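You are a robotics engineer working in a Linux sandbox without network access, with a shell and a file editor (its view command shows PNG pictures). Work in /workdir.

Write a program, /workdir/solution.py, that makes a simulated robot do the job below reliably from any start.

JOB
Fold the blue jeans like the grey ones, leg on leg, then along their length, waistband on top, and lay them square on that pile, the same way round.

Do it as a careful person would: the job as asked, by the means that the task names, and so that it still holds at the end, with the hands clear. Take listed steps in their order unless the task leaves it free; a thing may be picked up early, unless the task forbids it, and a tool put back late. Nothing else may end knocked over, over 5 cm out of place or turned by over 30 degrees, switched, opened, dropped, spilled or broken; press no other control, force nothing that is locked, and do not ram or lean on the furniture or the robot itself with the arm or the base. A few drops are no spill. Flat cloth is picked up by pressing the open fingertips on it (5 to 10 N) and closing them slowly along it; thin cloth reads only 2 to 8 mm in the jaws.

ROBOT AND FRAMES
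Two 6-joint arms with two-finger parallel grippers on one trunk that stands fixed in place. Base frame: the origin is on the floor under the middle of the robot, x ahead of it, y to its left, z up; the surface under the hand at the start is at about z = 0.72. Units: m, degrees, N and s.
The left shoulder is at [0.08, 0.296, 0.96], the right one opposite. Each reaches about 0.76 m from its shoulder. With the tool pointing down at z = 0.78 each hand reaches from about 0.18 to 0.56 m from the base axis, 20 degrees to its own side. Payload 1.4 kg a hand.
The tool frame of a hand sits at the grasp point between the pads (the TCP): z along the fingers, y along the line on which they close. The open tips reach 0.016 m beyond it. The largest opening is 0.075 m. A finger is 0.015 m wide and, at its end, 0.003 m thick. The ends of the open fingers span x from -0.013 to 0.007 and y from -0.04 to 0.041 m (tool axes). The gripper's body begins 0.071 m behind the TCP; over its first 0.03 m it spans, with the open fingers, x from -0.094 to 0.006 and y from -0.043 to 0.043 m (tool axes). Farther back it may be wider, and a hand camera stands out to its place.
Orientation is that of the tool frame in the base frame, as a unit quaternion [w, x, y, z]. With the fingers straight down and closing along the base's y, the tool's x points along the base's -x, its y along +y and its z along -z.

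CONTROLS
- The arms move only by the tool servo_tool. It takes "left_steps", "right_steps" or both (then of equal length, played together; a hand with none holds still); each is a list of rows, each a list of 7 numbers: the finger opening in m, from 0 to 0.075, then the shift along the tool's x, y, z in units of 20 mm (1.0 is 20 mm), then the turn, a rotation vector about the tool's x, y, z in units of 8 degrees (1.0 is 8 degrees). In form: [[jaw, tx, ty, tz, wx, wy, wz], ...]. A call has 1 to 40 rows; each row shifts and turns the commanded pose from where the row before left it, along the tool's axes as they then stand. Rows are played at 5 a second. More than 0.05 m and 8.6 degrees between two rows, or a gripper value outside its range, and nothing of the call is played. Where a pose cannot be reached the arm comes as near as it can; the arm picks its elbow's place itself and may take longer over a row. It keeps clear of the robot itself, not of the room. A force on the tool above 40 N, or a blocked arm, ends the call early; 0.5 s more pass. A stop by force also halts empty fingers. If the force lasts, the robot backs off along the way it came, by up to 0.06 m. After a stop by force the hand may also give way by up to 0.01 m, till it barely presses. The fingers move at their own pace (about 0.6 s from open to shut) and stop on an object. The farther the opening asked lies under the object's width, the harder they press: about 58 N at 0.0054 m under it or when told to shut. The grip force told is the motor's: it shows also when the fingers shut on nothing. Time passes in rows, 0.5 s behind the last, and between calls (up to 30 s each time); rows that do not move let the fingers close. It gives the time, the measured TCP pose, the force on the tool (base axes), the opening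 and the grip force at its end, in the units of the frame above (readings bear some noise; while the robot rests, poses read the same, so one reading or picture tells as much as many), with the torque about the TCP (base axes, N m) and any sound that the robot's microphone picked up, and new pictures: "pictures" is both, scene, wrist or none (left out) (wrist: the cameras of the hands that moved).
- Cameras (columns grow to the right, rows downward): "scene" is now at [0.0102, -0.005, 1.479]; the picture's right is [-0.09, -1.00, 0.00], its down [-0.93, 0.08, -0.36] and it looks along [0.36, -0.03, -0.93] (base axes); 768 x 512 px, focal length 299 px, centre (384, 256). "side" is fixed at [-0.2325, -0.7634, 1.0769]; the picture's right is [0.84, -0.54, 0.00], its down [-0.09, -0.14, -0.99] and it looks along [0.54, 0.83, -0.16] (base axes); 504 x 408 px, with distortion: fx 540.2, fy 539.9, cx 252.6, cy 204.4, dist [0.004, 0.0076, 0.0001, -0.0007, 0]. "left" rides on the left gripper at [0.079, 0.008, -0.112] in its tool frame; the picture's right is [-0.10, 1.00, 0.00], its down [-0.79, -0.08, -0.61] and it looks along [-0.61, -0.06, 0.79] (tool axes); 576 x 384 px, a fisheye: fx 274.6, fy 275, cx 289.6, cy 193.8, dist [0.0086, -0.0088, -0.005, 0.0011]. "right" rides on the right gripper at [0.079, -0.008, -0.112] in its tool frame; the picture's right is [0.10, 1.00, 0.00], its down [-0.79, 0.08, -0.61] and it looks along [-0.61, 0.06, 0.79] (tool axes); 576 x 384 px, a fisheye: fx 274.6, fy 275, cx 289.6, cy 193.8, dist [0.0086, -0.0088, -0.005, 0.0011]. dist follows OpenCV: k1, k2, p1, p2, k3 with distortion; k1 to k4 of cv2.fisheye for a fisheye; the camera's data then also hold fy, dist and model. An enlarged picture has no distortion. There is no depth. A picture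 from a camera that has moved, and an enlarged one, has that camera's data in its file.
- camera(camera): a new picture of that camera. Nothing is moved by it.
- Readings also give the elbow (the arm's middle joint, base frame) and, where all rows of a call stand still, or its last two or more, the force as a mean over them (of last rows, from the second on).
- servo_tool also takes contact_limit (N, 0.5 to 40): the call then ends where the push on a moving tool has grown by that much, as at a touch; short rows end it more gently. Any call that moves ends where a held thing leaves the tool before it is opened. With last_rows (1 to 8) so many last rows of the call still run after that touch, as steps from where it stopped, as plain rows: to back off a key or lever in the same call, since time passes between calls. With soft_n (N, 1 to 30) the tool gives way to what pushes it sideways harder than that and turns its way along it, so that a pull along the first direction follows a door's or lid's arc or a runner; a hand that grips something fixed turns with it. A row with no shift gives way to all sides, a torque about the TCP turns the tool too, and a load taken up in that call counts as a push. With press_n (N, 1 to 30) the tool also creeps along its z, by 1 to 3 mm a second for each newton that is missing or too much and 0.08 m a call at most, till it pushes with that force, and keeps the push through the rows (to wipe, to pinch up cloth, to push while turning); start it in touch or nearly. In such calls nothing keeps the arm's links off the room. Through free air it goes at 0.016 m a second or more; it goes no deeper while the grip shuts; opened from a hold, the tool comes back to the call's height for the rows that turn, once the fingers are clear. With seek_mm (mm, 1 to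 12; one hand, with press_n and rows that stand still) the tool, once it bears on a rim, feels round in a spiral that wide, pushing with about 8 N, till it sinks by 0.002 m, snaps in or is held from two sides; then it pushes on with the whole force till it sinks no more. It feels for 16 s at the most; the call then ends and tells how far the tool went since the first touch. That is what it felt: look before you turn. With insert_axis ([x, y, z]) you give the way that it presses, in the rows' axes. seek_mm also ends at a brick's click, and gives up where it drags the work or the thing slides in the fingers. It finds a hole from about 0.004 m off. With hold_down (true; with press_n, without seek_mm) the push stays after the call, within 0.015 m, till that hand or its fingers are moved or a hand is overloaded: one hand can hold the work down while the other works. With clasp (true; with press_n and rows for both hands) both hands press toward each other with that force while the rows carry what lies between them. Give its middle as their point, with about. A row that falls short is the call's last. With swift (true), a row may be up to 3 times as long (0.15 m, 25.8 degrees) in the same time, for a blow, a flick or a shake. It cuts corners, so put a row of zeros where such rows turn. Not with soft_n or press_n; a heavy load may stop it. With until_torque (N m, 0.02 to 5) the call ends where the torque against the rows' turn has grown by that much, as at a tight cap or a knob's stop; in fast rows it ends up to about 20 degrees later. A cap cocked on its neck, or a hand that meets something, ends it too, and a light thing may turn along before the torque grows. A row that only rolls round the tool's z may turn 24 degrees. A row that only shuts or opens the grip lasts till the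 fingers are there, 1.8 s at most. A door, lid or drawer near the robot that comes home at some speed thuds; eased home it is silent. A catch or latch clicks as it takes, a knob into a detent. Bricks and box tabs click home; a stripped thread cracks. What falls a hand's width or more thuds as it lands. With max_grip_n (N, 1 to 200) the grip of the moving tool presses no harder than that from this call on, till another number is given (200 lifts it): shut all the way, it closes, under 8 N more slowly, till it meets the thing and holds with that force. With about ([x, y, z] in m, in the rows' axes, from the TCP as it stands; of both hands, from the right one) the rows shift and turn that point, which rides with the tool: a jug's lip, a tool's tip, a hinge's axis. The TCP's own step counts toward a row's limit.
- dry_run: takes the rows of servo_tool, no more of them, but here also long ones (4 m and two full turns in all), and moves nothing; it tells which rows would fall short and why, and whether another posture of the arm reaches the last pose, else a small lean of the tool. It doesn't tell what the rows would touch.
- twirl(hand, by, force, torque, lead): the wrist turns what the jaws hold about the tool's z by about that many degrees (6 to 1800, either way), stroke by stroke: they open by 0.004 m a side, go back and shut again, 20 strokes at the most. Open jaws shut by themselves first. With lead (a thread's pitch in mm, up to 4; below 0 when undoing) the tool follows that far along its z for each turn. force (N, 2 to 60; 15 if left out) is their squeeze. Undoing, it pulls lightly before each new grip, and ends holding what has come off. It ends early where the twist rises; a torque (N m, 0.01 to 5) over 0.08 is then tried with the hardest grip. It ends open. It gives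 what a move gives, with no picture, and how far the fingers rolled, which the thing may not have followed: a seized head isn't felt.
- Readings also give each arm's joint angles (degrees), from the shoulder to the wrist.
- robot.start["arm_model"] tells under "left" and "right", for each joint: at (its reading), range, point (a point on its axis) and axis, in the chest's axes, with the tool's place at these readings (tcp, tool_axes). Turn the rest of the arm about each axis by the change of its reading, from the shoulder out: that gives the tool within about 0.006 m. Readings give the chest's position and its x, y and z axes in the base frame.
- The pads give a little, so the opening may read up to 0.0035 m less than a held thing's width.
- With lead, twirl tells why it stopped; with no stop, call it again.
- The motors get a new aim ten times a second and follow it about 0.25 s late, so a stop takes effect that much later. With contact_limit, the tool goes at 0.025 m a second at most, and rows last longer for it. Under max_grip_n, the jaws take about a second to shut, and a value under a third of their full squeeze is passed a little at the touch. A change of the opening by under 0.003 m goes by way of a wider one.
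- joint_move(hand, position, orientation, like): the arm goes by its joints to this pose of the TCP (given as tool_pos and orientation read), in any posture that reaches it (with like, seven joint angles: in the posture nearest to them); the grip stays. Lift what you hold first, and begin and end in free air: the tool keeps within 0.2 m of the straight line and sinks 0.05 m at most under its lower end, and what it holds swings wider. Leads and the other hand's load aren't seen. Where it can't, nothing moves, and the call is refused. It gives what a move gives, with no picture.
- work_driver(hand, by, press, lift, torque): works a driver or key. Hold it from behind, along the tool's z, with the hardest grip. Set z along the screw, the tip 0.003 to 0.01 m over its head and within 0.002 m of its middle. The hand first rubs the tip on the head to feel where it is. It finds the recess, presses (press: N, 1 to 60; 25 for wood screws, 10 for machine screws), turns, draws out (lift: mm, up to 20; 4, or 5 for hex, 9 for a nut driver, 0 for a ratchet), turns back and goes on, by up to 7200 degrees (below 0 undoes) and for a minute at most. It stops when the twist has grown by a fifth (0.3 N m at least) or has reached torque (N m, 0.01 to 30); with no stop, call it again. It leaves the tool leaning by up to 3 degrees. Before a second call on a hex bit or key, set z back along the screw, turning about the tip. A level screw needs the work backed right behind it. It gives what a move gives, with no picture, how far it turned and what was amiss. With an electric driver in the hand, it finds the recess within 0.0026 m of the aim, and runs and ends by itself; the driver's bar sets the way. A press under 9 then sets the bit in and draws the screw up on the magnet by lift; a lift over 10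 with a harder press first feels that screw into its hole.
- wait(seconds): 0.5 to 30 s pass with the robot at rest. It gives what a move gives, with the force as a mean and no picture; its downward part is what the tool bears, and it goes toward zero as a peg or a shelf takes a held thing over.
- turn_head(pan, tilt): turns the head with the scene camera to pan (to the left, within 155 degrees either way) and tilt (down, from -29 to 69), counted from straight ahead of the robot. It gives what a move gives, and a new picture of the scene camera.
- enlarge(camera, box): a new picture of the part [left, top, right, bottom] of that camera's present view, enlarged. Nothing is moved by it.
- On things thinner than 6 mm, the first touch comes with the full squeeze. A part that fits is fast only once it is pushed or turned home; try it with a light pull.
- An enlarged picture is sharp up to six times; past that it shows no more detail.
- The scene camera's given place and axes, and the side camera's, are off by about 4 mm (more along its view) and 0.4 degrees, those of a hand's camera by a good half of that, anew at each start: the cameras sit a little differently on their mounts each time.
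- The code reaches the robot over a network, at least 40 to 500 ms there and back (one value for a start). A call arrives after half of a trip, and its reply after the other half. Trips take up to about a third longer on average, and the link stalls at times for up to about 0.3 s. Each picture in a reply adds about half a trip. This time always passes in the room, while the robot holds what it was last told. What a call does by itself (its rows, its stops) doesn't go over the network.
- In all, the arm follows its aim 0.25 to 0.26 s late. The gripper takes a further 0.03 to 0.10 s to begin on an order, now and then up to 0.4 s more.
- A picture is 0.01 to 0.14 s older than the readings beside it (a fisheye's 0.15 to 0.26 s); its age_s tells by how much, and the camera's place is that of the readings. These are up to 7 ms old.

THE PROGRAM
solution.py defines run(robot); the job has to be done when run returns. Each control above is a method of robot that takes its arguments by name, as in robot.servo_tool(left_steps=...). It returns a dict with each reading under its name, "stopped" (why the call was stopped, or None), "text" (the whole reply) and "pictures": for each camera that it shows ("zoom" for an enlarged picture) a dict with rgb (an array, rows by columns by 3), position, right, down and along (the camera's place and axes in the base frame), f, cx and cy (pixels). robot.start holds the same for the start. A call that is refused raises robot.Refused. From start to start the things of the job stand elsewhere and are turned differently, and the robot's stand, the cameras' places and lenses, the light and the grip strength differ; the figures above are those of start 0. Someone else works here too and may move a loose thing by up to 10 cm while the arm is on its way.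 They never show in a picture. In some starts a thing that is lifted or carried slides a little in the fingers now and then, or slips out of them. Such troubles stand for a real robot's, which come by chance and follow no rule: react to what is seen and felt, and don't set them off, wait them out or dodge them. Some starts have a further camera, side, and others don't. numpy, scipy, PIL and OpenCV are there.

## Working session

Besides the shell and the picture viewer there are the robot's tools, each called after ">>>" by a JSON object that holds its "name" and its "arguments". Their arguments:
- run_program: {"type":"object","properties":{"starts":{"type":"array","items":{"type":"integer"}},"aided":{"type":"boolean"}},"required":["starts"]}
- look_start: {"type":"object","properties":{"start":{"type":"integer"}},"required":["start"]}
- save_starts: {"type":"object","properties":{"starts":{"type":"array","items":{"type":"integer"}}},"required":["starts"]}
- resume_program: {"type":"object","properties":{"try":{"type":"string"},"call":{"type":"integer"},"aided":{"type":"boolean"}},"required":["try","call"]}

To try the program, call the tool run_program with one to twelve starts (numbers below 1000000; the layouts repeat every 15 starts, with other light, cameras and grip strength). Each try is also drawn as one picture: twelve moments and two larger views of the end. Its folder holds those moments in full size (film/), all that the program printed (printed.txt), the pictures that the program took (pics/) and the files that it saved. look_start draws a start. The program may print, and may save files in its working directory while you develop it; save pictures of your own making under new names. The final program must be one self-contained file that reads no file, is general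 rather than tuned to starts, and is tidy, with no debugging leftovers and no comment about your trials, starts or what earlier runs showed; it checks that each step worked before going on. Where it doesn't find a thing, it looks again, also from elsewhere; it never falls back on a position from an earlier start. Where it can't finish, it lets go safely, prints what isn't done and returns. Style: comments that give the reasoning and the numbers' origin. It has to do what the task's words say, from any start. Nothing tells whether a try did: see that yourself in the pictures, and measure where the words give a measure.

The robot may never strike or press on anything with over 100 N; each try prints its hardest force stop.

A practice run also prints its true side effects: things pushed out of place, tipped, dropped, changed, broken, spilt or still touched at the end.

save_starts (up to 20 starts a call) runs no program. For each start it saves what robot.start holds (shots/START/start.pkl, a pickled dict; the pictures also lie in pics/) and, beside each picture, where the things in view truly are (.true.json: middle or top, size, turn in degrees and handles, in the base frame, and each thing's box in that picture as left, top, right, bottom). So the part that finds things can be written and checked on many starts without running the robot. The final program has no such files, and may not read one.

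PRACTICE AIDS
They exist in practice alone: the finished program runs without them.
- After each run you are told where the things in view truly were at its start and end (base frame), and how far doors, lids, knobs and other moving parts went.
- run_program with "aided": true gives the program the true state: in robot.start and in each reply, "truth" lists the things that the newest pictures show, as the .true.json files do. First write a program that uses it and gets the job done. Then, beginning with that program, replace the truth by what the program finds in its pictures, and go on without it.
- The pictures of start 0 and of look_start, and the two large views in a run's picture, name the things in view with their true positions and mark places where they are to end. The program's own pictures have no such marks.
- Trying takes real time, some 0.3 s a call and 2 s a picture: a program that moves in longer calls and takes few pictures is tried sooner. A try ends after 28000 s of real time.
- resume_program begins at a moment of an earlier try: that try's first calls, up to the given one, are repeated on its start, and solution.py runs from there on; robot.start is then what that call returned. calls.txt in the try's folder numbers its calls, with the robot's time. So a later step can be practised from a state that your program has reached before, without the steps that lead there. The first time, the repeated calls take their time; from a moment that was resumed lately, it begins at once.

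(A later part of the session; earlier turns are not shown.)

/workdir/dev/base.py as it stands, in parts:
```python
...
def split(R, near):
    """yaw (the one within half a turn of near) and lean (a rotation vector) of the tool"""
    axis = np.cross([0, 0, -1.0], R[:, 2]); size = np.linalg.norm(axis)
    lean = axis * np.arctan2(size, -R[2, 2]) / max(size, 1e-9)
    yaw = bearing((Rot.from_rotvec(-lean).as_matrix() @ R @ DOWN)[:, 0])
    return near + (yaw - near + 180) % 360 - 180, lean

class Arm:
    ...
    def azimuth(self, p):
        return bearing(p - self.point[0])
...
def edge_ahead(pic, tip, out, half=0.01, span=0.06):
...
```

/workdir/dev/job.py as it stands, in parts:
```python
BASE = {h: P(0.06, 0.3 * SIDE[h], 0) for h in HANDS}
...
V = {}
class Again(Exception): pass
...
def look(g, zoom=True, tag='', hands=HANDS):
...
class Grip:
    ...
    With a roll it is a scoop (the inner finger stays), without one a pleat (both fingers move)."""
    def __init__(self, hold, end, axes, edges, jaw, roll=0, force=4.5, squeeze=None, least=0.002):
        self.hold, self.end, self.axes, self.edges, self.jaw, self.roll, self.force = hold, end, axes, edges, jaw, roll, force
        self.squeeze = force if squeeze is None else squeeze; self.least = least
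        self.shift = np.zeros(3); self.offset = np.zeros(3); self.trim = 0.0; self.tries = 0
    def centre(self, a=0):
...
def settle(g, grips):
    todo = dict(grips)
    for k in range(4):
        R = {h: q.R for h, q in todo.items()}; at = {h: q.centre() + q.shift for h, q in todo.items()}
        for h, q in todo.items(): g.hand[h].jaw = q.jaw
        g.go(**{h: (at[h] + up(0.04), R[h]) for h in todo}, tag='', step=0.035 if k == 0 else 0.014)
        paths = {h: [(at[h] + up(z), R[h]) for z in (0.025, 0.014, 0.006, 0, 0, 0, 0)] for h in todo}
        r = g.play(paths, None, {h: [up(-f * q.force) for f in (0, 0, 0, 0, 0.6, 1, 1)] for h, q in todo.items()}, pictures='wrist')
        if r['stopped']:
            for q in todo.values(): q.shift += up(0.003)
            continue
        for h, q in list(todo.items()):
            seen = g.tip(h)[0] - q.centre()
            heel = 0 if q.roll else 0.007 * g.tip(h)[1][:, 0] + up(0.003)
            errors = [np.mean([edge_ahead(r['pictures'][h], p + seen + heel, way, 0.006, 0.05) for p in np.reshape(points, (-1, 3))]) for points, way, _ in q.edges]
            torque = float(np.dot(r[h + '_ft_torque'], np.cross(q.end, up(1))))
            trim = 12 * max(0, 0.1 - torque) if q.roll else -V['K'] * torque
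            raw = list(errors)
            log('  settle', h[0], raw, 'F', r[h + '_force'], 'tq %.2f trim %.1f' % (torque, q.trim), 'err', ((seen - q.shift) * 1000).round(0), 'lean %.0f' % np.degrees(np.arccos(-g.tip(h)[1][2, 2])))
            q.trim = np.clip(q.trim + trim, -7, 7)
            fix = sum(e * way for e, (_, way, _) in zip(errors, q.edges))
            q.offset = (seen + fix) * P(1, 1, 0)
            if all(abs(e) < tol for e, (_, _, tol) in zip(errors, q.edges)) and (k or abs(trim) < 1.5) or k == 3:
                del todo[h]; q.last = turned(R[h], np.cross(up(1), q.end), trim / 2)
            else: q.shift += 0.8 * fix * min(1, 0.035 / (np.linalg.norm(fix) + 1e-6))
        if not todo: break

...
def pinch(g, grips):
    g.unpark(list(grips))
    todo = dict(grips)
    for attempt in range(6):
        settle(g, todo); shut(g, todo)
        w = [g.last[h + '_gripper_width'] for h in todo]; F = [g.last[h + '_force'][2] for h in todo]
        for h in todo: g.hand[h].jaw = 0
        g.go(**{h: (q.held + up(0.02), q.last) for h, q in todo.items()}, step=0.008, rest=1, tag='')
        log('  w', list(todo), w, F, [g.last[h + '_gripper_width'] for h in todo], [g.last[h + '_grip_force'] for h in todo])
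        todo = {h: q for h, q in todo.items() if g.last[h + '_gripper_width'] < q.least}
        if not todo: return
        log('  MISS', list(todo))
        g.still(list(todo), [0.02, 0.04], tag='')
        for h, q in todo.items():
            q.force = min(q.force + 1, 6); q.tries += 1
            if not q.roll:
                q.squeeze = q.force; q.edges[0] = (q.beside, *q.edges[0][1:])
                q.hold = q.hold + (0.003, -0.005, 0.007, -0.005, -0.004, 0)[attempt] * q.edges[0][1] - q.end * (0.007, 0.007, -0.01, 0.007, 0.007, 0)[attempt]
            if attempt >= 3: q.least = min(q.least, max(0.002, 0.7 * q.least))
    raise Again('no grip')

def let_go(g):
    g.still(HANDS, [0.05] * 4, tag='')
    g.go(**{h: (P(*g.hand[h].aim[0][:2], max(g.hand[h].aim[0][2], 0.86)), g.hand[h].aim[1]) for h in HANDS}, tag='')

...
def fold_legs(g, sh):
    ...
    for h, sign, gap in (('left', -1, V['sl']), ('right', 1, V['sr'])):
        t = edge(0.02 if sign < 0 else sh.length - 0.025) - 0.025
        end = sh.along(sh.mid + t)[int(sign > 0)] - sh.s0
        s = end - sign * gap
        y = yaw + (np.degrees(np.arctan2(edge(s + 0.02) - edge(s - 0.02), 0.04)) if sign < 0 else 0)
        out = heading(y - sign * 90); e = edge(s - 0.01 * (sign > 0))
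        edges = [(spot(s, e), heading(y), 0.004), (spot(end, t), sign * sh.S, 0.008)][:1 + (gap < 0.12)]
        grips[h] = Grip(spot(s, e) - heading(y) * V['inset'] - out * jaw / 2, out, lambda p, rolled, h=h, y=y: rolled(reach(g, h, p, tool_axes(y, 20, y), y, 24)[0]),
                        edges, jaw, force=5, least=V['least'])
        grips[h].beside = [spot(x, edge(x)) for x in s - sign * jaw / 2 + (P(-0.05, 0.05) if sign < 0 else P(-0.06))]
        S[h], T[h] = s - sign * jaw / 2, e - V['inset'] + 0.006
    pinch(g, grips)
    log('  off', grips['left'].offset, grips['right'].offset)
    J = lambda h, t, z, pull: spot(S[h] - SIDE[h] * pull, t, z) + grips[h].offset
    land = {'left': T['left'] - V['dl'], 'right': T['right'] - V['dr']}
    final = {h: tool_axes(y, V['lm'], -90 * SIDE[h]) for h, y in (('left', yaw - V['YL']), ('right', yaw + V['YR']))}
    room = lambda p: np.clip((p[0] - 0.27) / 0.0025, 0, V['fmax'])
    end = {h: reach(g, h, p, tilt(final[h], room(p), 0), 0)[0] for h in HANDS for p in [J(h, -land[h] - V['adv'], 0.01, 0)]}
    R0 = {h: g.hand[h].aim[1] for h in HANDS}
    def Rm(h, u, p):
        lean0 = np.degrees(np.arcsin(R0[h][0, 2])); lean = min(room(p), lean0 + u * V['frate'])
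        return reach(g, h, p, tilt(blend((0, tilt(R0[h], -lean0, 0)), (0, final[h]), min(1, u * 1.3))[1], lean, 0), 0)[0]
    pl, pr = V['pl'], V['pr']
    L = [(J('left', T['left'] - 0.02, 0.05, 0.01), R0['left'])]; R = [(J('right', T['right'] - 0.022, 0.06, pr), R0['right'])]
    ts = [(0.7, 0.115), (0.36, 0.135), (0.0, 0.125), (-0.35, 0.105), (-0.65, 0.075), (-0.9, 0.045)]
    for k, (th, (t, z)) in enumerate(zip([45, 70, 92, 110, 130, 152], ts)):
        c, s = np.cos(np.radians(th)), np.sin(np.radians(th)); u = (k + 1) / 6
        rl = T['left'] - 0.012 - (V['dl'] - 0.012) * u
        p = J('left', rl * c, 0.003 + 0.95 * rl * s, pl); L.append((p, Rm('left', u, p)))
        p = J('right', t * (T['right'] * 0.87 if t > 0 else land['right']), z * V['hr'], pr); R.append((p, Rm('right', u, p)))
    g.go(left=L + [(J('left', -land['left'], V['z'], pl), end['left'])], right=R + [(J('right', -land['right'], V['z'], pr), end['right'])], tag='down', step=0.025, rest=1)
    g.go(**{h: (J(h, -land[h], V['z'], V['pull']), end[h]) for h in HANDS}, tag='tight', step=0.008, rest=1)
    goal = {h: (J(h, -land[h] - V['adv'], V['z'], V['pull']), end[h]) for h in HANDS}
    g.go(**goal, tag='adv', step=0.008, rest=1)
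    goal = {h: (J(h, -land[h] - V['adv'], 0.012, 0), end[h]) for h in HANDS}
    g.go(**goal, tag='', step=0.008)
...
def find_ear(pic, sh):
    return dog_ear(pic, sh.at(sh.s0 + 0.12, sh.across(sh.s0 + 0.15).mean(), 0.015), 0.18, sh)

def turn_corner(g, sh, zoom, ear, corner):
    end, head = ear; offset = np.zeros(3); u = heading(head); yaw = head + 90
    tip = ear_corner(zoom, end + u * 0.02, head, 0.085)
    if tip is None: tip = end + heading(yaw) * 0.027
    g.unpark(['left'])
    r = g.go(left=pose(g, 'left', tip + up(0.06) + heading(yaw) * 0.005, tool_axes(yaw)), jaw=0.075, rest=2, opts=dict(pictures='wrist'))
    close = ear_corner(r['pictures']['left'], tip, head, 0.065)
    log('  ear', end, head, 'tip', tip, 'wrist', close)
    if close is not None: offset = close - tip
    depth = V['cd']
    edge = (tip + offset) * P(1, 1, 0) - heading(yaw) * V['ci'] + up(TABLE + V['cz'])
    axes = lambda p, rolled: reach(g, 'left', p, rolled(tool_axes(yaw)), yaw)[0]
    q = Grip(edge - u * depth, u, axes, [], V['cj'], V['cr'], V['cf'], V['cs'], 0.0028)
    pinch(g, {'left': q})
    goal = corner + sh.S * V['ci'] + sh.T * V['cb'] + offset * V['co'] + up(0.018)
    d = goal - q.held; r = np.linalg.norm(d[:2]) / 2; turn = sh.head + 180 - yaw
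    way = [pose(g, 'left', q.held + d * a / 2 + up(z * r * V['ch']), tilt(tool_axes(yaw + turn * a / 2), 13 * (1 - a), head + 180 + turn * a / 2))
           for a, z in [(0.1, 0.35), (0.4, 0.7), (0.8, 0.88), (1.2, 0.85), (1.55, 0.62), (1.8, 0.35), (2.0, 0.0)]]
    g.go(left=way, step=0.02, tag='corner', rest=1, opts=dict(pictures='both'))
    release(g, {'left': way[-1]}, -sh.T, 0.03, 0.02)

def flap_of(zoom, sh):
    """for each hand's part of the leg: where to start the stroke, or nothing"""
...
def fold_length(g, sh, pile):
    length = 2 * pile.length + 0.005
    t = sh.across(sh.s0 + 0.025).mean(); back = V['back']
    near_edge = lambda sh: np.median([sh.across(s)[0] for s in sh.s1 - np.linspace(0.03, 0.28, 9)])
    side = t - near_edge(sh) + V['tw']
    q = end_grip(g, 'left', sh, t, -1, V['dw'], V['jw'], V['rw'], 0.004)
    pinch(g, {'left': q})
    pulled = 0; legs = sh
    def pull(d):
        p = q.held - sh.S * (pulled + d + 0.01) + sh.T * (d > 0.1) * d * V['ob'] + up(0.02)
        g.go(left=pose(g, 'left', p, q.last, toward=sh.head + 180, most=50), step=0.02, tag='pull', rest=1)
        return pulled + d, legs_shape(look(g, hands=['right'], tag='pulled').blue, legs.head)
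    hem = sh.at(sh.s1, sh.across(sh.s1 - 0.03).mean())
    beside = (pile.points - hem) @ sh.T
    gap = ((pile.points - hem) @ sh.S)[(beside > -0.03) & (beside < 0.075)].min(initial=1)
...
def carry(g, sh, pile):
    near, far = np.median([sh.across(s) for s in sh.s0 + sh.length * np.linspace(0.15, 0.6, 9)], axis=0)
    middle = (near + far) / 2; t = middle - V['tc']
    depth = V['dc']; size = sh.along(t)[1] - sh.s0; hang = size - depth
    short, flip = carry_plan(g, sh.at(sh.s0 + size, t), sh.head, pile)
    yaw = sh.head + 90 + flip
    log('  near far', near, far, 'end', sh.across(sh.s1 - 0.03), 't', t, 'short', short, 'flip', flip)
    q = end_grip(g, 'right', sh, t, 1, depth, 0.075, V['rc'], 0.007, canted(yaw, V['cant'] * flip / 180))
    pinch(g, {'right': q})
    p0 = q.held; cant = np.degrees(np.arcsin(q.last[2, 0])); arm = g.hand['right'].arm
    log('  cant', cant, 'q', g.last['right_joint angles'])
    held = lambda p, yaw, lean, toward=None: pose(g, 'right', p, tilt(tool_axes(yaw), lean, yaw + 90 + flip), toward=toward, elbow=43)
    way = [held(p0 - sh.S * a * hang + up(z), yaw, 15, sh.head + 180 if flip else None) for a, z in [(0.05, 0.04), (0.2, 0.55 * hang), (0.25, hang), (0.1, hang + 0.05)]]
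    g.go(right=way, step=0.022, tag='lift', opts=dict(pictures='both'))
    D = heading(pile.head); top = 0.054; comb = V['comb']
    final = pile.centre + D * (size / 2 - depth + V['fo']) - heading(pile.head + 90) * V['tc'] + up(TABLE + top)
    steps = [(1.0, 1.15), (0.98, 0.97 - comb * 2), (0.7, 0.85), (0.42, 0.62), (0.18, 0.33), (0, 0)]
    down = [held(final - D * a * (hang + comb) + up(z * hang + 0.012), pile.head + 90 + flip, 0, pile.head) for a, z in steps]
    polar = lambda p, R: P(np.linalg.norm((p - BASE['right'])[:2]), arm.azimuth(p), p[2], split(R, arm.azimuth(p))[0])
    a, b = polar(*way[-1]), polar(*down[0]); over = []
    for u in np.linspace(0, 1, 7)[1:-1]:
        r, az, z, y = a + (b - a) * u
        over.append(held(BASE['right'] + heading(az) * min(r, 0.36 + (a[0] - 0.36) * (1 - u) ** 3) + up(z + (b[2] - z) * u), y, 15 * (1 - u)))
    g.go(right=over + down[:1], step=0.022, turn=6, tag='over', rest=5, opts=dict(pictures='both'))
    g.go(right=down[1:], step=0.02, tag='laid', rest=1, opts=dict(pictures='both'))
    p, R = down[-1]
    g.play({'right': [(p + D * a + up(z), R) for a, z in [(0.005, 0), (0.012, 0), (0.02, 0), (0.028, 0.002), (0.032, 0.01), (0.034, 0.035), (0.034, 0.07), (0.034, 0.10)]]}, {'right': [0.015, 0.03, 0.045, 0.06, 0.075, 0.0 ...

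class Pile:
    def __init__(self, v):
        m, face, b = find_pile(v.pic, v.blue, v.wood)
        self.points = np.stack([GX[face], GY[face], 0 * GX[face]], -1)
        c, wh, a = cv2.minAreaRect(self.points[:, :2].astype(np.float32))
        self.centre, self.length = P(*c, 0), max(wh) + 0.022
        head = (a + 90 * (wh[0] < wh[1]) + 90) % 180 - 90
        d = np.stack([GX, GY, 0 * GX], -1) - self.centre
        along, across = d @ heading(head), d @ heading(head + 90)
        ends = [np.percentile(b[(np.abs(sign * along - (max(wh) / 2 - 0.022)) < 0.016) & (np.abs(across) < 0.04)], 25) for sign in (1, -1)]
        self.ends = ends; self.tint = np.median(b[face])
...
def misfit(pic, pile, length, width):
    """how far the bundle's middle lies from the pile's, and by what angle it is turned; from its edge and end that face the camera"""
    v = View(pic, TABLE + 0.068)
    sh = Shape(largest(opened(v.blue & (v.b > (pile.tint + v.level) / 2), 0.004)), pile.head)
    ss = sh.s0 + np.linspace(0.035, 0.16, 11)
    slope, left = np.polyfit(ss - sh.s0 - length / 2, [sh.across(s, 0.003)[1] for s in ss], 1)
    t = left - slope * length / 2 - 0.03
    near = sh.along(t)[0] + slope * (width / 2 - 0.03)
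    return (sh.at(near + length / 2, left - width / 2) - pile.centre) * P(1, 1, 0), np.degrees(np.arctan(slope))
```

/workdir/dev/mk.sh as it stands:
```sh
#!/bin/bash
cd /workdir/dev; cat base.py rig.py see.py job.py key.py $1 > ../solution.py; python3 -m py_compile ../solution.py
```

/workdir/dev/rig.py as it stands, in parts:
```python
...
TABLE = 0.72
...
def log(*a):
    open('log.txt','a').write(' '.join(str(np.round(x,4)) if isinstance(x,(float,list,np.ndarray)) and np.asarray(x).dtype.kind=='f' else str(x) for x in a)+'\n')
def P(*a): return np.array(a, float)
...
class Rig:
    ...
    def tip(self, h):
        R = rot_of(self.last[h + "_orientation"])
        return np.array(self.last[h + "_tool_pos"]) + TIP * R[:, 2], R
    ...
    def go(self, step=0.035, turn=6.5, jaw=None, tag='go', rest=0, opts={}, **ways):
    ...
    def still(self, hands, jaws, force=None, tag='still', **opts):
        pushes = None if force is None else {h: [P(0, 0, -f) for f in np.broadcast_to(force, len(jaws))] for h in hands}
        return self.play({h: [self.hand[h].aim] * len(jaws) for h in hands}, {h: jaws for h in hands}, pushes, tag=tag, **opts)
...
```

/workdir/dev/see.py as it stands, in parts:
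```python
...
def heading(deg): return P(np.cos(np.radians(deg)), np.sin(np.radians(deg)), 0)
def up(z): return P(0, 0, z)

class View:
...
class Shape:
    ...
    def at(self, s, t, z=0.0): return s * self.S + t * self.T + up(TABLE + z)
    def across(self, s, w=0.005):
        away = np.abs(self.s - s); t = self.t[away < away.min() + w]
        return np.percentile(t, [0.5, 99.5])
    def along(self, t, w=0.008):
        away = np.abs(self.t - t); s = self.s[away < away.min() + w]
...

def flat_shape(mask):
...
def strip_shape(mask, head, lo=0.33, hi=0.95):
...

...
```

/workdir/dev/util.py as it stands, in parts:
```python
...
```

```bash
cd /workdir/dev && grep -h "^laid" ../runs/027_start{0,3,5,7,1,8,10,13,14}/log.txt | cut -c1-110; python3 - <<'E'
s=open('job.py').read()
s=s.replace("heel = 0 if q.roll else 0.007 * g.tip(h)[1][:, 0] + up(0.003)","heel = 0 if q.roll else 0.007 * g.tip(h)[1][:, 0] + up(q.puff)")
s=s.replace("errors = [np.mean([edge_ahead(r['pictures'][h], p + seen + heel, way, 0.006, 0.05) for p in np.reshape(points, (-1, 3))]) for points, way, _ in q.edges]","errors = [edge_ahead(r['pictures'][h], point + seen + heel, way, 0.006, 0.05) for point, way, _ in q.edges]")
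s=s.replace("            raw = list(errors)\n","            raw = list(errors)\n            if q.tries and not q.roll: errors[0] = min(errors[0], 0)\n")
s=s.replace("            else: q.shift += 0.8 * fix * min(1, 0.035 / (np.linalg.norm(fix) + 1e-6))\n","            else: q.shift += 0.8 * fix * min(1, 0.03 / (np.linalg.norm(fix) + 1e-6))\n            if np.linalg.norm(q.shift) > 0.055: raise Again('the cloth is not where it was seen')\n")
s=s.replace("force=4.5, squeeze=None, least=0.002):","force=4.5, squeeze=None, least=0.002, most=1, puff=0):")
s=s.replace("self.least = least\n","self.least, self.most, self.puff = least, most, puff\n")
i=s.index("        todo = {h: q for h, q in todo.items() if g.last[h + '_gripper_width'] < q.least}"); j=s.index("    raise Again('no grip')")
s=s[:i]+'''        width = {h: g.last[h + '_gripper_width'] for h in todo}
        todo = {h: q for h, q in todo.items() if not q.least <= width[h] <= q.most}
        if not todo: return
        log('  MISS', list(todo))
        g.still(list(todo), [0.02, 0.04], tag='')
        for h, q in todo.items():
            q.tries += 1
            if width[h] > q.most:
                q.hold = q.hold + 0.005 * q.end; q.most += 0.001
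                continue
            q.force = min(q.force + 1, 6.5)
            if not q.roll:
                q.squeeze = q.force
                q.hold = q.hold - (0.003, 0.003, -0.004, 0.006, -0.004, 0)[attempt] * q.edges[0][1] - q.end * (0.006, 0.006, -0.008, 0.006, 0.006, 0)[attempt]
            if attempt >= 2: q.least = min(q.least, max(0.002, 0.7 * q.least))
'''+s[j:]
s=s.replace("edges, jaw, force=5, least=V['least'])","edges, jaw, force=5, least=V['least'], puff=V['puff'] if sign < 0 else 0.003)")
s=s.replace("        grips[h].beside = [spot(x, edge(x)) for x in s - sign * jaw / 2 + (P(-0.05, 0.05) if sign < 0 else P(-0.06))]\n","")
s=s.replace("    land = {'left': T['left'] - V['dl'], 'right': T['right'] - V['dr']}\n","    land = {h: min(T[h] - d, J(h, 0, 0, 0)[0] - V['adv'] - 0.232) for h, d in (('left', V['dl']), ('right', V['dr']))}\n")
s=s.replace("rl = T['left'] - 0.012 - (V['dl'] - 0.012) * u","rl = (T['left'] - 0.012) * (1 - u) + land['left'] * u")
s=s.replace("sh.across(sh.s0 + 0.15).mean(), 0.015), 0.18, sh)","sh.across(sh.s0 + 0.15).mean(), 0.018), 0.18, sh)")
s=s.replace("V['cf'], V['cs'], 0.0028)","V['cf'], V['cs'], 0.0018)")
s=s.replace("""    g.go(left=way, step=0.02, tag='corner', rest=1, opts=dict(pictures='both'))
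""","""    r = g.go(left=way[:2], step=0.02, tag='', rest=1, opts=dict(pictures='both'))
    dragged = sh.s1 - Shape(View(r['pictures']['scene']).blue, sh.head).s1
    log('  dragged', dragged)
    if 0.012 < dragged < 0.1:
        g.go(left=[way[0], (q.held + up(0.008), q.last)], step=0.02, tag='')
        raise Again('the corner took the cloth under it along')
    g.go(left=way[2:], step=0.02, tag='corner', rest=1, opts=dict(pictures='both'))
""")
s=s.replace("""V['dw'], V['jw'], V['rw'], 0.004)
""","""V['dw'], V['jw'], V['rw'], 0.004); q.most = V['most']
""")
i=s.index("    D = heading(pile.head); top = 0.054"); j=s.index("    p, R = down[-1]")
s=s[:i]+'''    top = 0.054; comb = V['comb']
    def laying(centre, head):
        D = heading(head); final = centre + D * (size / 2 - depth + V['fo']) - heading(head + 90) * V['tc'] + up(TABLE + top)
        steps = [(1.0, 1.15), (0.98, 0.97 - comb * 2), (0.7, 0.85), (0.42, 0.62), (0.18, 0.33), (0, 0)]
        return [held(final - D * a * (hang + comb) + up(z * hang + 0.012), head + 90 + flip, 0, pile.head) for a, z in steps]
    centre, head = pile.centre + heading(pile.head + 90) * 0.005, pile.head - V['cw'] * flip / 180
    down = laying(centre, head)
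    polar = lambda p, R: P(np.linalg.norm((p - BASE['right'])[:2]), arm.azimuth(p), p[2], split(R, arm.azimuth(p))[0])
    a, b = polar(*way[-1]), polar(*down[0]); over = []
    for u in np.linspace(0, 1, 7)[1:-1]:
        r, az, z, y = a + (b - a) * u
        over.append(held(BASE['right'] + heading(az) * min(r, 0.36 + (a[0] - 0.36) * (1 - u) ** 3) + up(z + (b[2] - z) * u), y, 15 * (1 - u)))
    g.go(right=over + down[:1], step=0.022, turn=6, tag='over', rest=5, opts=dict(pictures='both'))
    for attempt in range(3):
        r = g.go(right=down[1:], step=0.02, tag='laid', rest=2, opts=dict(pictures='both'))
        off, skew = misfit(r['pictures']['scene'], pile, size, far - near)
        log('  misfit', off, skew)
        if attempt == 2 or (np.linalg.norm(off) < V['mo'] and abs(skew) < V['ms']): break
        centre, head = centre - 0.8 * off, head - 0.7 * skew
        back, down = down[-2::-1], laying(centre, head)
        g.go(right=back, step=0.022, tag='')
        g.go(right=down[0], step=0.015, rest=4, tag='')
    D = heading(head)
'''+s[j:]
s=s.replace("t = left - slope * length / 2 - 0.03\n    near = sh.along(t)[0] + slope * (width / 2 - 0.03)","t = left - slope * length / 2 - 0.02\n    near = sh.along(t)[0] + slope * (width / 2 - 0.02)")
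open('job.py','w').write(s)
E
cat > exp26.py <<'E'
def run(robot):
    import warnings; warnings.simplefilter('ignore')
    g=Rig(robot)
    k=int(round(robot.start['pictures']['scene']['f']*10))%2; log('variant',k)
    V.update(K=6,sl=0.19,sr=0.036,jaw=0.05,inset=0.016,puff=0.006,least=0.0028,dl=0.055,dr=0.04,adv=0.018,z=0.02,YL=30,YR=40,lm=20,pl=0.005,pr=-0.02,pull=0.013,hr=0.85,fmax=45,frate=30,
             cd=0.03,ci=0.018,cz=0.007,cj=0.06,cr=13,cf=3.5,cs=2,cb=0.015,ch=1,co=0.6,
             fm=0.018,sroll=12,sforce=3,dh=0.035,zh=0.012,oh=0.03,nh=0.03,rh=12,sq=2.5,most=0.0078,
             dw=0.05,jw=0.07,rw=13,back=0.028,tw=-0.005,lw=-5,cant=0,short=15,ob=0.14,ow=0.04,nw=0.02,tc=0.008,dc=0.058,rc=20,comb=0.02,fo=0.02,cw=4,mo=0.02,ms=8)
    V.update({1:dict(sl=0.17,dw=0.044,back=0.024)}.get(k,{}))
    robot.turn_head(pan=-5,tilt=60)
    v=look(g,False,'flat'); sh=flat_shape(v.blue); pile=Pile(v); log('pile',pile.centre,pile.head,pile.length,pile.ends)
    try:
        log('legs'); fold_legs(g,sh)
        for i in range(4):
            v=look(g,tag='legs'); sh=strip_shape(v.blue,sh.head)
            log('strip',round(sh.length,3),round(sh.area,4),round(sh.head,1),[np.ptp(sh.across(sh.s0+s)) for s in (0.03,0.1,0.2,0.3,0.45,0.68)])
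            ear=find_ear(v.zoom,sh)
            if not ear: break
            if i==3: raise Again('ear')
            t=sh.across(sh.s0+0.03)[0]
            try: turn_corner(g,sh,v.zoom,ear,sh.at(sh.along(t+0.02)[0],t))
            except Again as e: log('AGAIN',e); g.still(['left'],[0.02,0.05,0.05],tag=''); g.go(left=(g.hand['left'].aim[0]+up(0.08),g.hand['left'].aim[1]),tag='')
        flap_of(v.zoom,sh)
        fold_length(g,sh,pile)
        v=look(g,tag='waist'); sh=strip_shape(v.blue,sh.head,0.15,0.85)
        log('carry',round(sh.length,3),round(sh.area,4),round(np.ptp(sh.t),3),round(sh.head,1)); carry(g,sh,pile)
    except Again as e: log('GAVE UP',e); let_go(g)
    look(g,tag='end')
E
./mk.sh exp26.py && rm -f log.txt && python3 fake.py 0 4 8 && grep "variant\|!!\|misfit\|GAVE\|pull" log.txt | cut -c1-140
```

```text
laid   t=136.4 R [ 0.424 -0.513  0.795] err [-25.   2.   9.] [1. 5. 1.] F [-12.4   4.4   6.7] w 0.0134 
laid   t=139.1 R [ 0.47  -0.525  0.799] err [-37.   2.  13.] [ 0.  7. -3.] F [-12.8   4.2   6.6] w 0.0138 
laid   t=187.8 R [ 0.434 -0.592  0.8  ] err [-26.  12.  14.] [ 2.  5. -2.] F [-12.4   7.9   7.8] w 0.0163 
laid   t=206.2 R [ 0.441 -0.603  0.792] err [-24.   6.   6.] [ 1.  5. -2.] F [-11.9   7.3   4.2] w 0.0114 
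laid   t=197.9 R [ 0.432 -0.485  0.798] err [-11.   4.  12.] [1. 2. 1.] F [-9.1  3.5  6.8] w 0.013 
laid   t=188.5 R [ 0.573 -0.471  0.796] err [-19.   3.  10.] [ 1.  4. -1.] F [-12.    3.6   5.3] w 0.0127 
laid   t=175.6 R [ 0.489 -0.538  0.797] err [-11.   5.  11.] [ 1.  2. -2.] F [-11.    5.1   5.8] w 0.0138 
laid   t=163.1 R [ 0.474 -0.459  0.802] err [-12.   7.  16.] [2. 2. 1.] F [-11.3   3.3   5.9] w 0.0121 
laid   t=156.5 R [ 0.484 -0.624  0.798] err [-14.   3.  12.] [0. 2. 0.] F [-13.9   9.1   4.4] w 0.0124 
start 0 time 221 calls 82
start 4 time 197 calls 75
start 8 time 206 calls 82
variant 0
  pull 0.125 [[20.3, 0.0], [20.3, 0.02], [20.3, 0.05], [18.14, 0.08], [15.26, 0.1], [15.0, 0.12]]
pull   t=108.8 L [0.387 0.5   0.739] err [-6.  2. -5.] [-0.  1. -1.] F [ 0.1  0.2 -0.3] w 0.011 
  misfit [0.0174 0.6764 0.    ] -10.6674
   !! ik miss right [ 0.2112 -0.7357  1.0462] 0.0068 [-88.  42.  42.  84.  46.  19.]
   !! ik miss right [ 0.2105 -0.7651  1.0462] 0.0152 [-94.  50.  42.  84.  25.  29.]
   !! ik miss right [ 0.2099 -0.7946  1.0462] 0.0215 [-95.  58.  42.  84.  11.  47.]
   !! ik miss right [ 0.2092 -0.8241  1.0462] 0.0281 [-95.  61.  42.  84.   6.  71.]
   !! ik miss right [ 0.2085 -0.8535  1.0462] 0.0388 [-95.  61.  42.  84.   6.  95.]
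   !! ik miss right [ 0.2082 -0.8682  1.0462] 0.0462 [-95.  61.  42.  84.   6. 106.]
   !! ik miss right [ 0.2078 -0.883   1.0462] 0.0555 [-95.  60.  42.  84.   6. 114.]
   !! ik miss right [ 0.2075 -0.8977  1.0462] 0.0695 [-96.  61.  42.  84.   6. 114.]
   !! ik miss right [ 0.2071 -0.9124  1.0462] 0.0835 [-96.  61.  42.  84.   6. 114.]
   !! ik miss right [ 0.2068 -0.9271  1.0462] 0.0976 [-96.  61.  42.  84.   6. 114.]
   !! ik miss right [ 0.2065 -0.9419  1.0462] 0.1118 [-97.  61.  42.  84.   6. 114.]
   !! ik miss right [ 0.2061 -0.9566  1.0462] 0.1259 [-97.  61.  42.  84.   6. 114.]
   !! ik miss right [ 0.2058 -0.9713  1.0462] 0.1401 [-97.  62.  42.  84.   6. 114.]
   !! ik miss right [ 0.2054 -0.986   1.0462] 0.1543 [-98.  62.  42.  84.   6. 114.]
   !! ik miss right [ 0.2051 -1.0008  1.0462] 0.1686 [-98.  62.  42.  84.   6. 114.]
   !! ik miss right [ 0.2048 -1.0155  1.0462] 0.1828 [-98.  62.  42.  84.   6. 114.]
   !! ik miss right [ 0.2044 -1.0302  1.0462] 0.1971 [-98.  62.  42.  84.   6. 114.]
   !! ik miss right [ 0.2041 -1.0449  1.0462] 0.2114 [-99.  62.  42.  84.   6. 114.]
   !! ik miss right [ 0.2037 -1.0597  1.0462] 0.2257 [-99.  63.  42.  84.   6. 114.]
   !! ik miss right [ 0.2775 -1.0552  0.9783] 0.2337 [-93.  68.  42.  84.   6. 114.]
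   !! ik miss right [ 0.305  -1.0535  0.9575] 0.24 [-91.  70.  42.  84.   6. 114.]
   !! ik miss right [ 0.3325 -1.0519  0.9367] 0.2477 [-90.  71.  42.  84.   6. 114.]
  misfit [0.0174 0.6764 0.    ] -10.6674
   !! ik miss right [ 0.1988 -1.3246  1.0462] 0.26 [-83.  73.  42. -39.  94.  38.]
   !! ik miss right [ 0.1985 -1.3393  1.0462] 0.2745 [-83.  73.  42. -39.  94.  38.]
   !! ik miss right [ 0.1982 -1.3541  1.0462] 0.2889 [-83.  73.  42. -39.  95.  38.]
   !! ik miss right [ 0.1979 -1.3688  1.0462] 0.3034 [-83.  73.  42. -39.  95.  39.]
   !! ik miss right [ 0.1976 -1.3835  1.0462] 0.3178 [-84.  73.  42. -39.  95.  39.]
   !! ik miss right [ 0.1974 -1.3982  1.0462] 0.3323 [-84.  73.  42. -39.  95.  40.]
   !! ik miss right [ 0.1971 -1.4129  1.0462] 0.3467 [-84.  73.  42. -39.  96.  41.]
   !! ik miss right [ 0.1968 -1.4277  1.0462] 0.3612 [-84.  73.  42. -39.  96.  42.]
   !! ik miss right [ 0.1965 -1.4424  1.0462] 0.3756 [-84.  73.  42. -39.  96.  43.]
   !! ik miss right [ 0.1963 -1.4571  1.0462] 0.3901 [-84.  73.  42. -39.  97.  44.]
   !! ik miss right [ 0.196  -1.4718  1.0462] 0.4045 [-84.  73.  42. -39.  97.  44.]
   !! ik miss right [ 0.1957 -1.4865  1.0462] 0.419 [-84.  73.  42. -39.  97.  45.]
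   !! ik miss right [ 0.1954 -1.5012  1.0462] 0.4335 [-84.  74.  42. -39.  97.  46.]
   !! ik miss right [ 0.1951 -1.516   1.0462] 0.4479 [-84.  74.  42. -39.  98.  47.]
   !! ik miss right [ 0.1949 -1.5307  1.0462] 0.4624 [-84.  74.  42. -39.  98.  48.]
   !! ik miss right [ 0.1946 -1.5454  1.0462] 0.4769 [-84.  74.  42. -39.  98.  49.]
   !! ik miss right [ 0.1943 -1.5601  1.0462] 0.4914 [-84.  74.  42. -39.  98.  50.]
   !! ik miss right [ 0.194  -1.5748  1.0462] 0.5059 [-84.  74.  42. -39.  98.  50.]
   !! ik miss right [ 0.1938 -1.5896  1.0462] 0.5204 [-84.  74.  42. -39.  99.  51.]
   !! ik miss right [ 0.1935 -1.6043  1.0462] 0.5349 [-85.  74.  42. -39.  99.  52.]
   !! ik miss right [ 0.1932 -1.619   1.0462] 0.5494 [-85.  74.  42. -39.  99.  53.]
   !! ik miss right [ 0.4263 -1.574   0.8009] 0.5559 [-74.  85.  42. -39.  99.  55.]
  misfit [0.0174 0.6764 0.    ] -10.6674
   !! ik miss right [ 0.4625 -1.567   0.788 ] 0.5612 [-73.  86.  42. -39. 100.  56.]
variant 1
  pull 0.000 [[15.0, 0.0]]
  misfit [-0.0493  0.5136  0.    ] -3.3385
  misfit [-0.0493  0.5136  0.    ] -3.3385
   !! ik miss right [ 0.359  -0.9916  1.0336] 0.0052 [ -70.   60.   42.    8.   65. -114.]
   !! ik miss right [ 0.3604 -1.0064  1.0336] 0.0122 [ -68.   61.   42.    5.   72. -114.]
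   !! ik miss right [ 0.3618 -1.0213  1.0336] 0.0175 [ -69.   62.   42.    1.   72. -114.]
   !! ik miss right [ 0.3632 -1.0362  1.0336] 0.026 [ -68.   64.   42.   -4.   76. -114.]
   !! ik miss right [ 0.3646 -1.0511  1.0336] 0.0378 [ -68.   65.   42.   -6.   77. -114.]
   !! ik miss right [ 0.366  -1.0659  1.0336] 0.0503 [ -68.   65.   42.   -8.   79. -114.]
   !! ik miss right [ 0.3674 -1.0808  1.0336] 0.0632 [ -68.   68.   42.  -16.   82. -114.]
   !! ik miss right [ 0.3688 -1.0957  1.0336] 0.0759 [ -69.   67.   42.  -11.   77. -114.]
   !! ik miss right [ 0.3702 -1.1106  1.0336] 0.0902 [ -69.   67.   42.  -11.   79. -114.]
   !! ik miss right [ 0.3716 -1.1254  1.0336] 0.1044 [ -69.   67.   42.  -11.   80. -114.]
   !! ik miss right [ 0.373  -1.1403  1.0336] 0.1187 [ -69.   67.   42.  -11.   81. -114.]
   !! ik miss right [ 0.3744 -1.1552  1.0336] 0.1329 [ -69.   67.   42.  -11.   82. -114.]
   !! ik miss right [ 0.3758 -1.1701  1.0336] 0.1472 [ -69.   67.   42.  -11.   82. -114.]
   !! ik miss right [ 0.3772 -1.1849  1.0336] 0.1615 [ -69.   67.   42.  -11.   82. -114.]
   !! ik miss right [ 0.3786 -1.1998  1.0336] 0.1758 [ -70.   67.   42.  -11.   82. -114.]
   !! ik miss right [ 0.3997 -1.2018  0.9819] 0.1821 [ -69.   70.   42.  -11.   81. -114.]
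   !! ik miss right [ 0.4161 -1.2033  0.9776] 0.1893 [ -68.   70.   42.  -11.   81. -114.]
   !! ik miss right [ 0.4325 -1.2048  0.9733] 0.1968 [ -67.   71.   42.  -11.   81. -114.]
   !! ik miss right [ 0.4489 -1.2064  0.969 ] 0.2044 [ -66.   71.   42.  -11.   81. -114.]
   !! ik miss right [ 0.462  -1.2076  0.9591] 0.2107 [ -65.   72.   42.  -11.   80. -114.]
   !! ik miss right [ 0.4751 -1.2088  0.9492] 0.2173 [ -65.   72.   42.  -11.   80. -114.]
   !! ik miss right [ 0.4882 -1.21    0.9393] 0.2241 [ -64.   73.   42.  -11.   80. -114.]
   !! ik miss right [ 0.5014 -1.2113  0.9294] 0.2311 [ -64.   73.   42.  -11.   80. -114.]
   !! ik miss right [ 0.5145 -1.2125  0.9195] 0.2383 [ -63.   74.   42.  -11.   80. -114.]
   !! ik miss right [ 0.5257 -1.2135  0.907 ] 0.2448 [ -63.   75.   42.  -11.   80. -114.]
   !! ik miss right [ 0.537  -1.2146  0.8945] 0.2516 [ -62.   75.   42.  -11.   79. -114.]
   !! ik miss right [ 0.5482 -1.2156  0.882 ] 0.2587 [ -62.   76.   42.  -11.   79. -114.]
   !! ik miss right [ 0.5595 -1.2167  0.8695] 0.2659 [ -61.   77.   42.  -11.   79. -114.]
   !! ik miss right [ 0.5707 -1.2177  0.8571] 0.2734 [ -61.   77.   42.  -11.   79. -114.]
   !! ik miss right [ 0.5791 -1.2185  0.8428] 0.2797 [ -60.   78.   42.  -11.   79. -114.]
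   !! ik miss right [ 0.5876 -1.2193  0.8286] 0.2862 [ -60.   79.   42.  -11.   79. -114.]
   !! ik miss right [ 0.596  -1.2201  0.8144] 0.2929 [ -59.   79.   42.  -11.   79. -114.]
   !! ik miss right [ 0.6044 -1.2209  0.8002] 0.2999 [ -59.   80.   42.  -11.   79. -114.]
   !! ik miss right [ 0.6129 -1.2217  0.786 ] 0.307 [ -59.   81.   42.  -11.   79. -114.]
  misfit [-0.0493  0.5136  0.    ] -3.3385
   !! ik miss right [ 0.6248 -1.2228  0.786 ] 0.3141 [ -58.   81.   42.  -11.   79. -114.]
   !! ik miss right [ 0.6408 -1.2243  0.788 ] 0.3233 [ -58.   81.   42.  -11.   79. -114.]
variant 1
pull   t=84.2 L [0.448 0.445 0.738] err [-6.  3. -5.] [-0.  1. -1.] F [-0.5 -0.2 -0.7] w 0.011 
  pull 0.000 [[15.0, 0.0]]
  misfit [-0.0644  0.529   0.    ] 14.5078
   !! ik miss right [ 0.5739 -0.8754  0.8951] 0.0091 [-48.  72.  42.  -2.  78. -97.]
   !! ik miss right [ 0.5943 -0.8854  0.87  ] 0.0198 [-47.  76.  42.  -8.  79. -99.]
   !! ik miss right [ 0.6045 -0.8904  0.8575] 0.0327 [-49.  84.  42. -28.  72. -98.]
   !! ik miss right [ 0.6121 -0.8942  0.8432] 0.0425 [-48.  85.  42. -28.  72. -99.]
   !! ik miss right [ 0.6198 -0.8979  0.8289] 0.0526 [ -48.   86.   42.  -28.   72. -100.]
   !! ik miss right [ 0.6274 -0.9017  0.8146] 0.063 [ -48.   87.   42.  -28.   73. -101.]
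   !! ik miss right [ 0.6351 -0.9054  0.8003] 0.0736 [ -47.   88.   42.  -28.   74. -101.]
   !! ik miss right [ 0.6427 -0.9091  0.786 ] 0.0842 [ -47.   88.   42.  -28.   74. -100.]
  misfit [-0.0644  0.529   0.    ] 14.5078
   !! ik miss right [ 0.4729 -1.0776  1.035 ] 0.1022 [ -61.   66.   42.  -13.   81. -102.]
   !! ik miss right [ 0.4752 -1.092   1.035 ] 0.1157 [ -61.   67.   42.  -13.   82. -102.]
   !! ik miss right [ 0.4774 -1.1063  1.035 ] 0.1293 [ -61.   67.   42.  -13.   82. -102.]
   !! ik miss right [ 0.4797 -1.1207  1.035 ] 0.1429 [ -62.   67.   42.  -13.   82. -101.]
   !! ik miss right [ 0.4819 -1.135   1.035 ] 0.1566 [ -62.   67.   42.  -13.   82. -101.]
   !! ik miss right [ 0.4842 -1.1494  1.035 ] 0.1703 [ -62.   67.   42.  -13.   81. -100.]
   !! ik miss right [ 0.4864 -1.1637  1.035 ] 0.1841 [ -63.   67.   42.  -13.   81. -100.]
   !! ik miss right [ 0.4887 -1.1781  1.035 ] 0.1979 [-63.  67.  42. -13.  81. -99.]
   !! ik miss right [ 0.4909 -1.1924  1.035 ] 0.2117 [-63.  67.  42. -13.  81. -98.]
   !! ik miss right [ 0.4932 -1.2067  1.035 ] 0.2255 [-64.  67.  42. -13.  81. -97.]
   !! ik miss right [ 0.5103 -1.2193  0.9831] 0.2417 [-63.  70.  42. -13.  80. -96.]
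   !! ik miss right [ 0.5237 -1.2291  0.9787] 0.2563 [-63.  70.  42. -13.  80. -96.]
   !! ik miss right [ 0.537  -1.2389  0.9744] 0.271 [-62.  70.  42. -13.  82. -95.]
   !! ik miss right [ 0.5504 -1.2487  0.9701] 0.2858 [-61.  70.  42. -13.  85. -95.]
   !! ik miss right [ 0.5611 -1.2565  0.9601] 0.2976 [-60.  71.  42. -13.  86. -95.]
   !! ik miss right [ 0.5717 -1.2644  0.9502] 0.3096 [-62.  72.  42. -14.  78. -96.]
   !! ik miss right [ 0.5824 -1.2722  0.9402] 0.3217 [-62.  73.  42. -14.  77. -95.]
   !! ik miss right [ 0.5931 -1.28    0.9302] 0.3339 [-61.  73.  42. -14.  77. -95.]
   !! ik miss right [ 0.6038 -1.2879  0.9203] 0.3462 [-61.  74.  42. -14.  77. -95.]
   !! ik miss right [ 0.6129 -1.2946  0.9077] 0.357 [-61.  74.  42. -14.  77. -95.]
   !! ik miss right [ 0.6221 -1.3013  0.8951] 0.368 [-61.  75.  42. -14.  77. -95.]
   !! ik miss right [ 0.6313 -1.308   0.8826] 0.3791 [-60.  75.  42. -14.  77. -95.]
   !! ik miss right [ 0.6404 -1.3147  0.87  ] 0.3904 [-60.  76.  42. -14.  77. -94.]
   !! ik miss right [ 0.6496 -1.3215  0.8575] 0.4018 [-60.  77.  42. -14.  77. -94.]
   !! ik miss right [ 0.6564 -1.3265  0.8432] 0.4109 [-60.  77.  42. -14.  77. -94.]
   !! ik miss right [ 0.6633 -1.3315  0.8289] 0.4201 [-60.  78.  42. -14.  77. -94.]
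   !! ik miss right [ 0.6702 -1.3366  0.8146] 0.4296 [-59.  78.  42. -14.  77. -94.]
   !! ik miss right [ 0.677  -1.3416  0.8003] 0.4391 [-59.  79.  42. -14.  77. -94.]
   !! ik miss right [ 0.6839 -1.3466  0.786 ] 0.4489 [-59.  80.  42. -14.  77. -94.]
  misfit [-0.0644  0.529   0.    ] 14.5078
   !! ik miss right [ 0.6936 -1.3537  0.786 ] 0.4598 [-59.  80.  42. -14.  77. -94.]
   !! ik miss right [ 0.7    -1.3585  0.786 ] 0.4671 [-59.  80.  42. -14.  77. -94.]
   !! ik miss right [ 0.7065 -1.3632  0.788 ] 0.4742 [-59.  79.  42. -14.  77. -94.]
```

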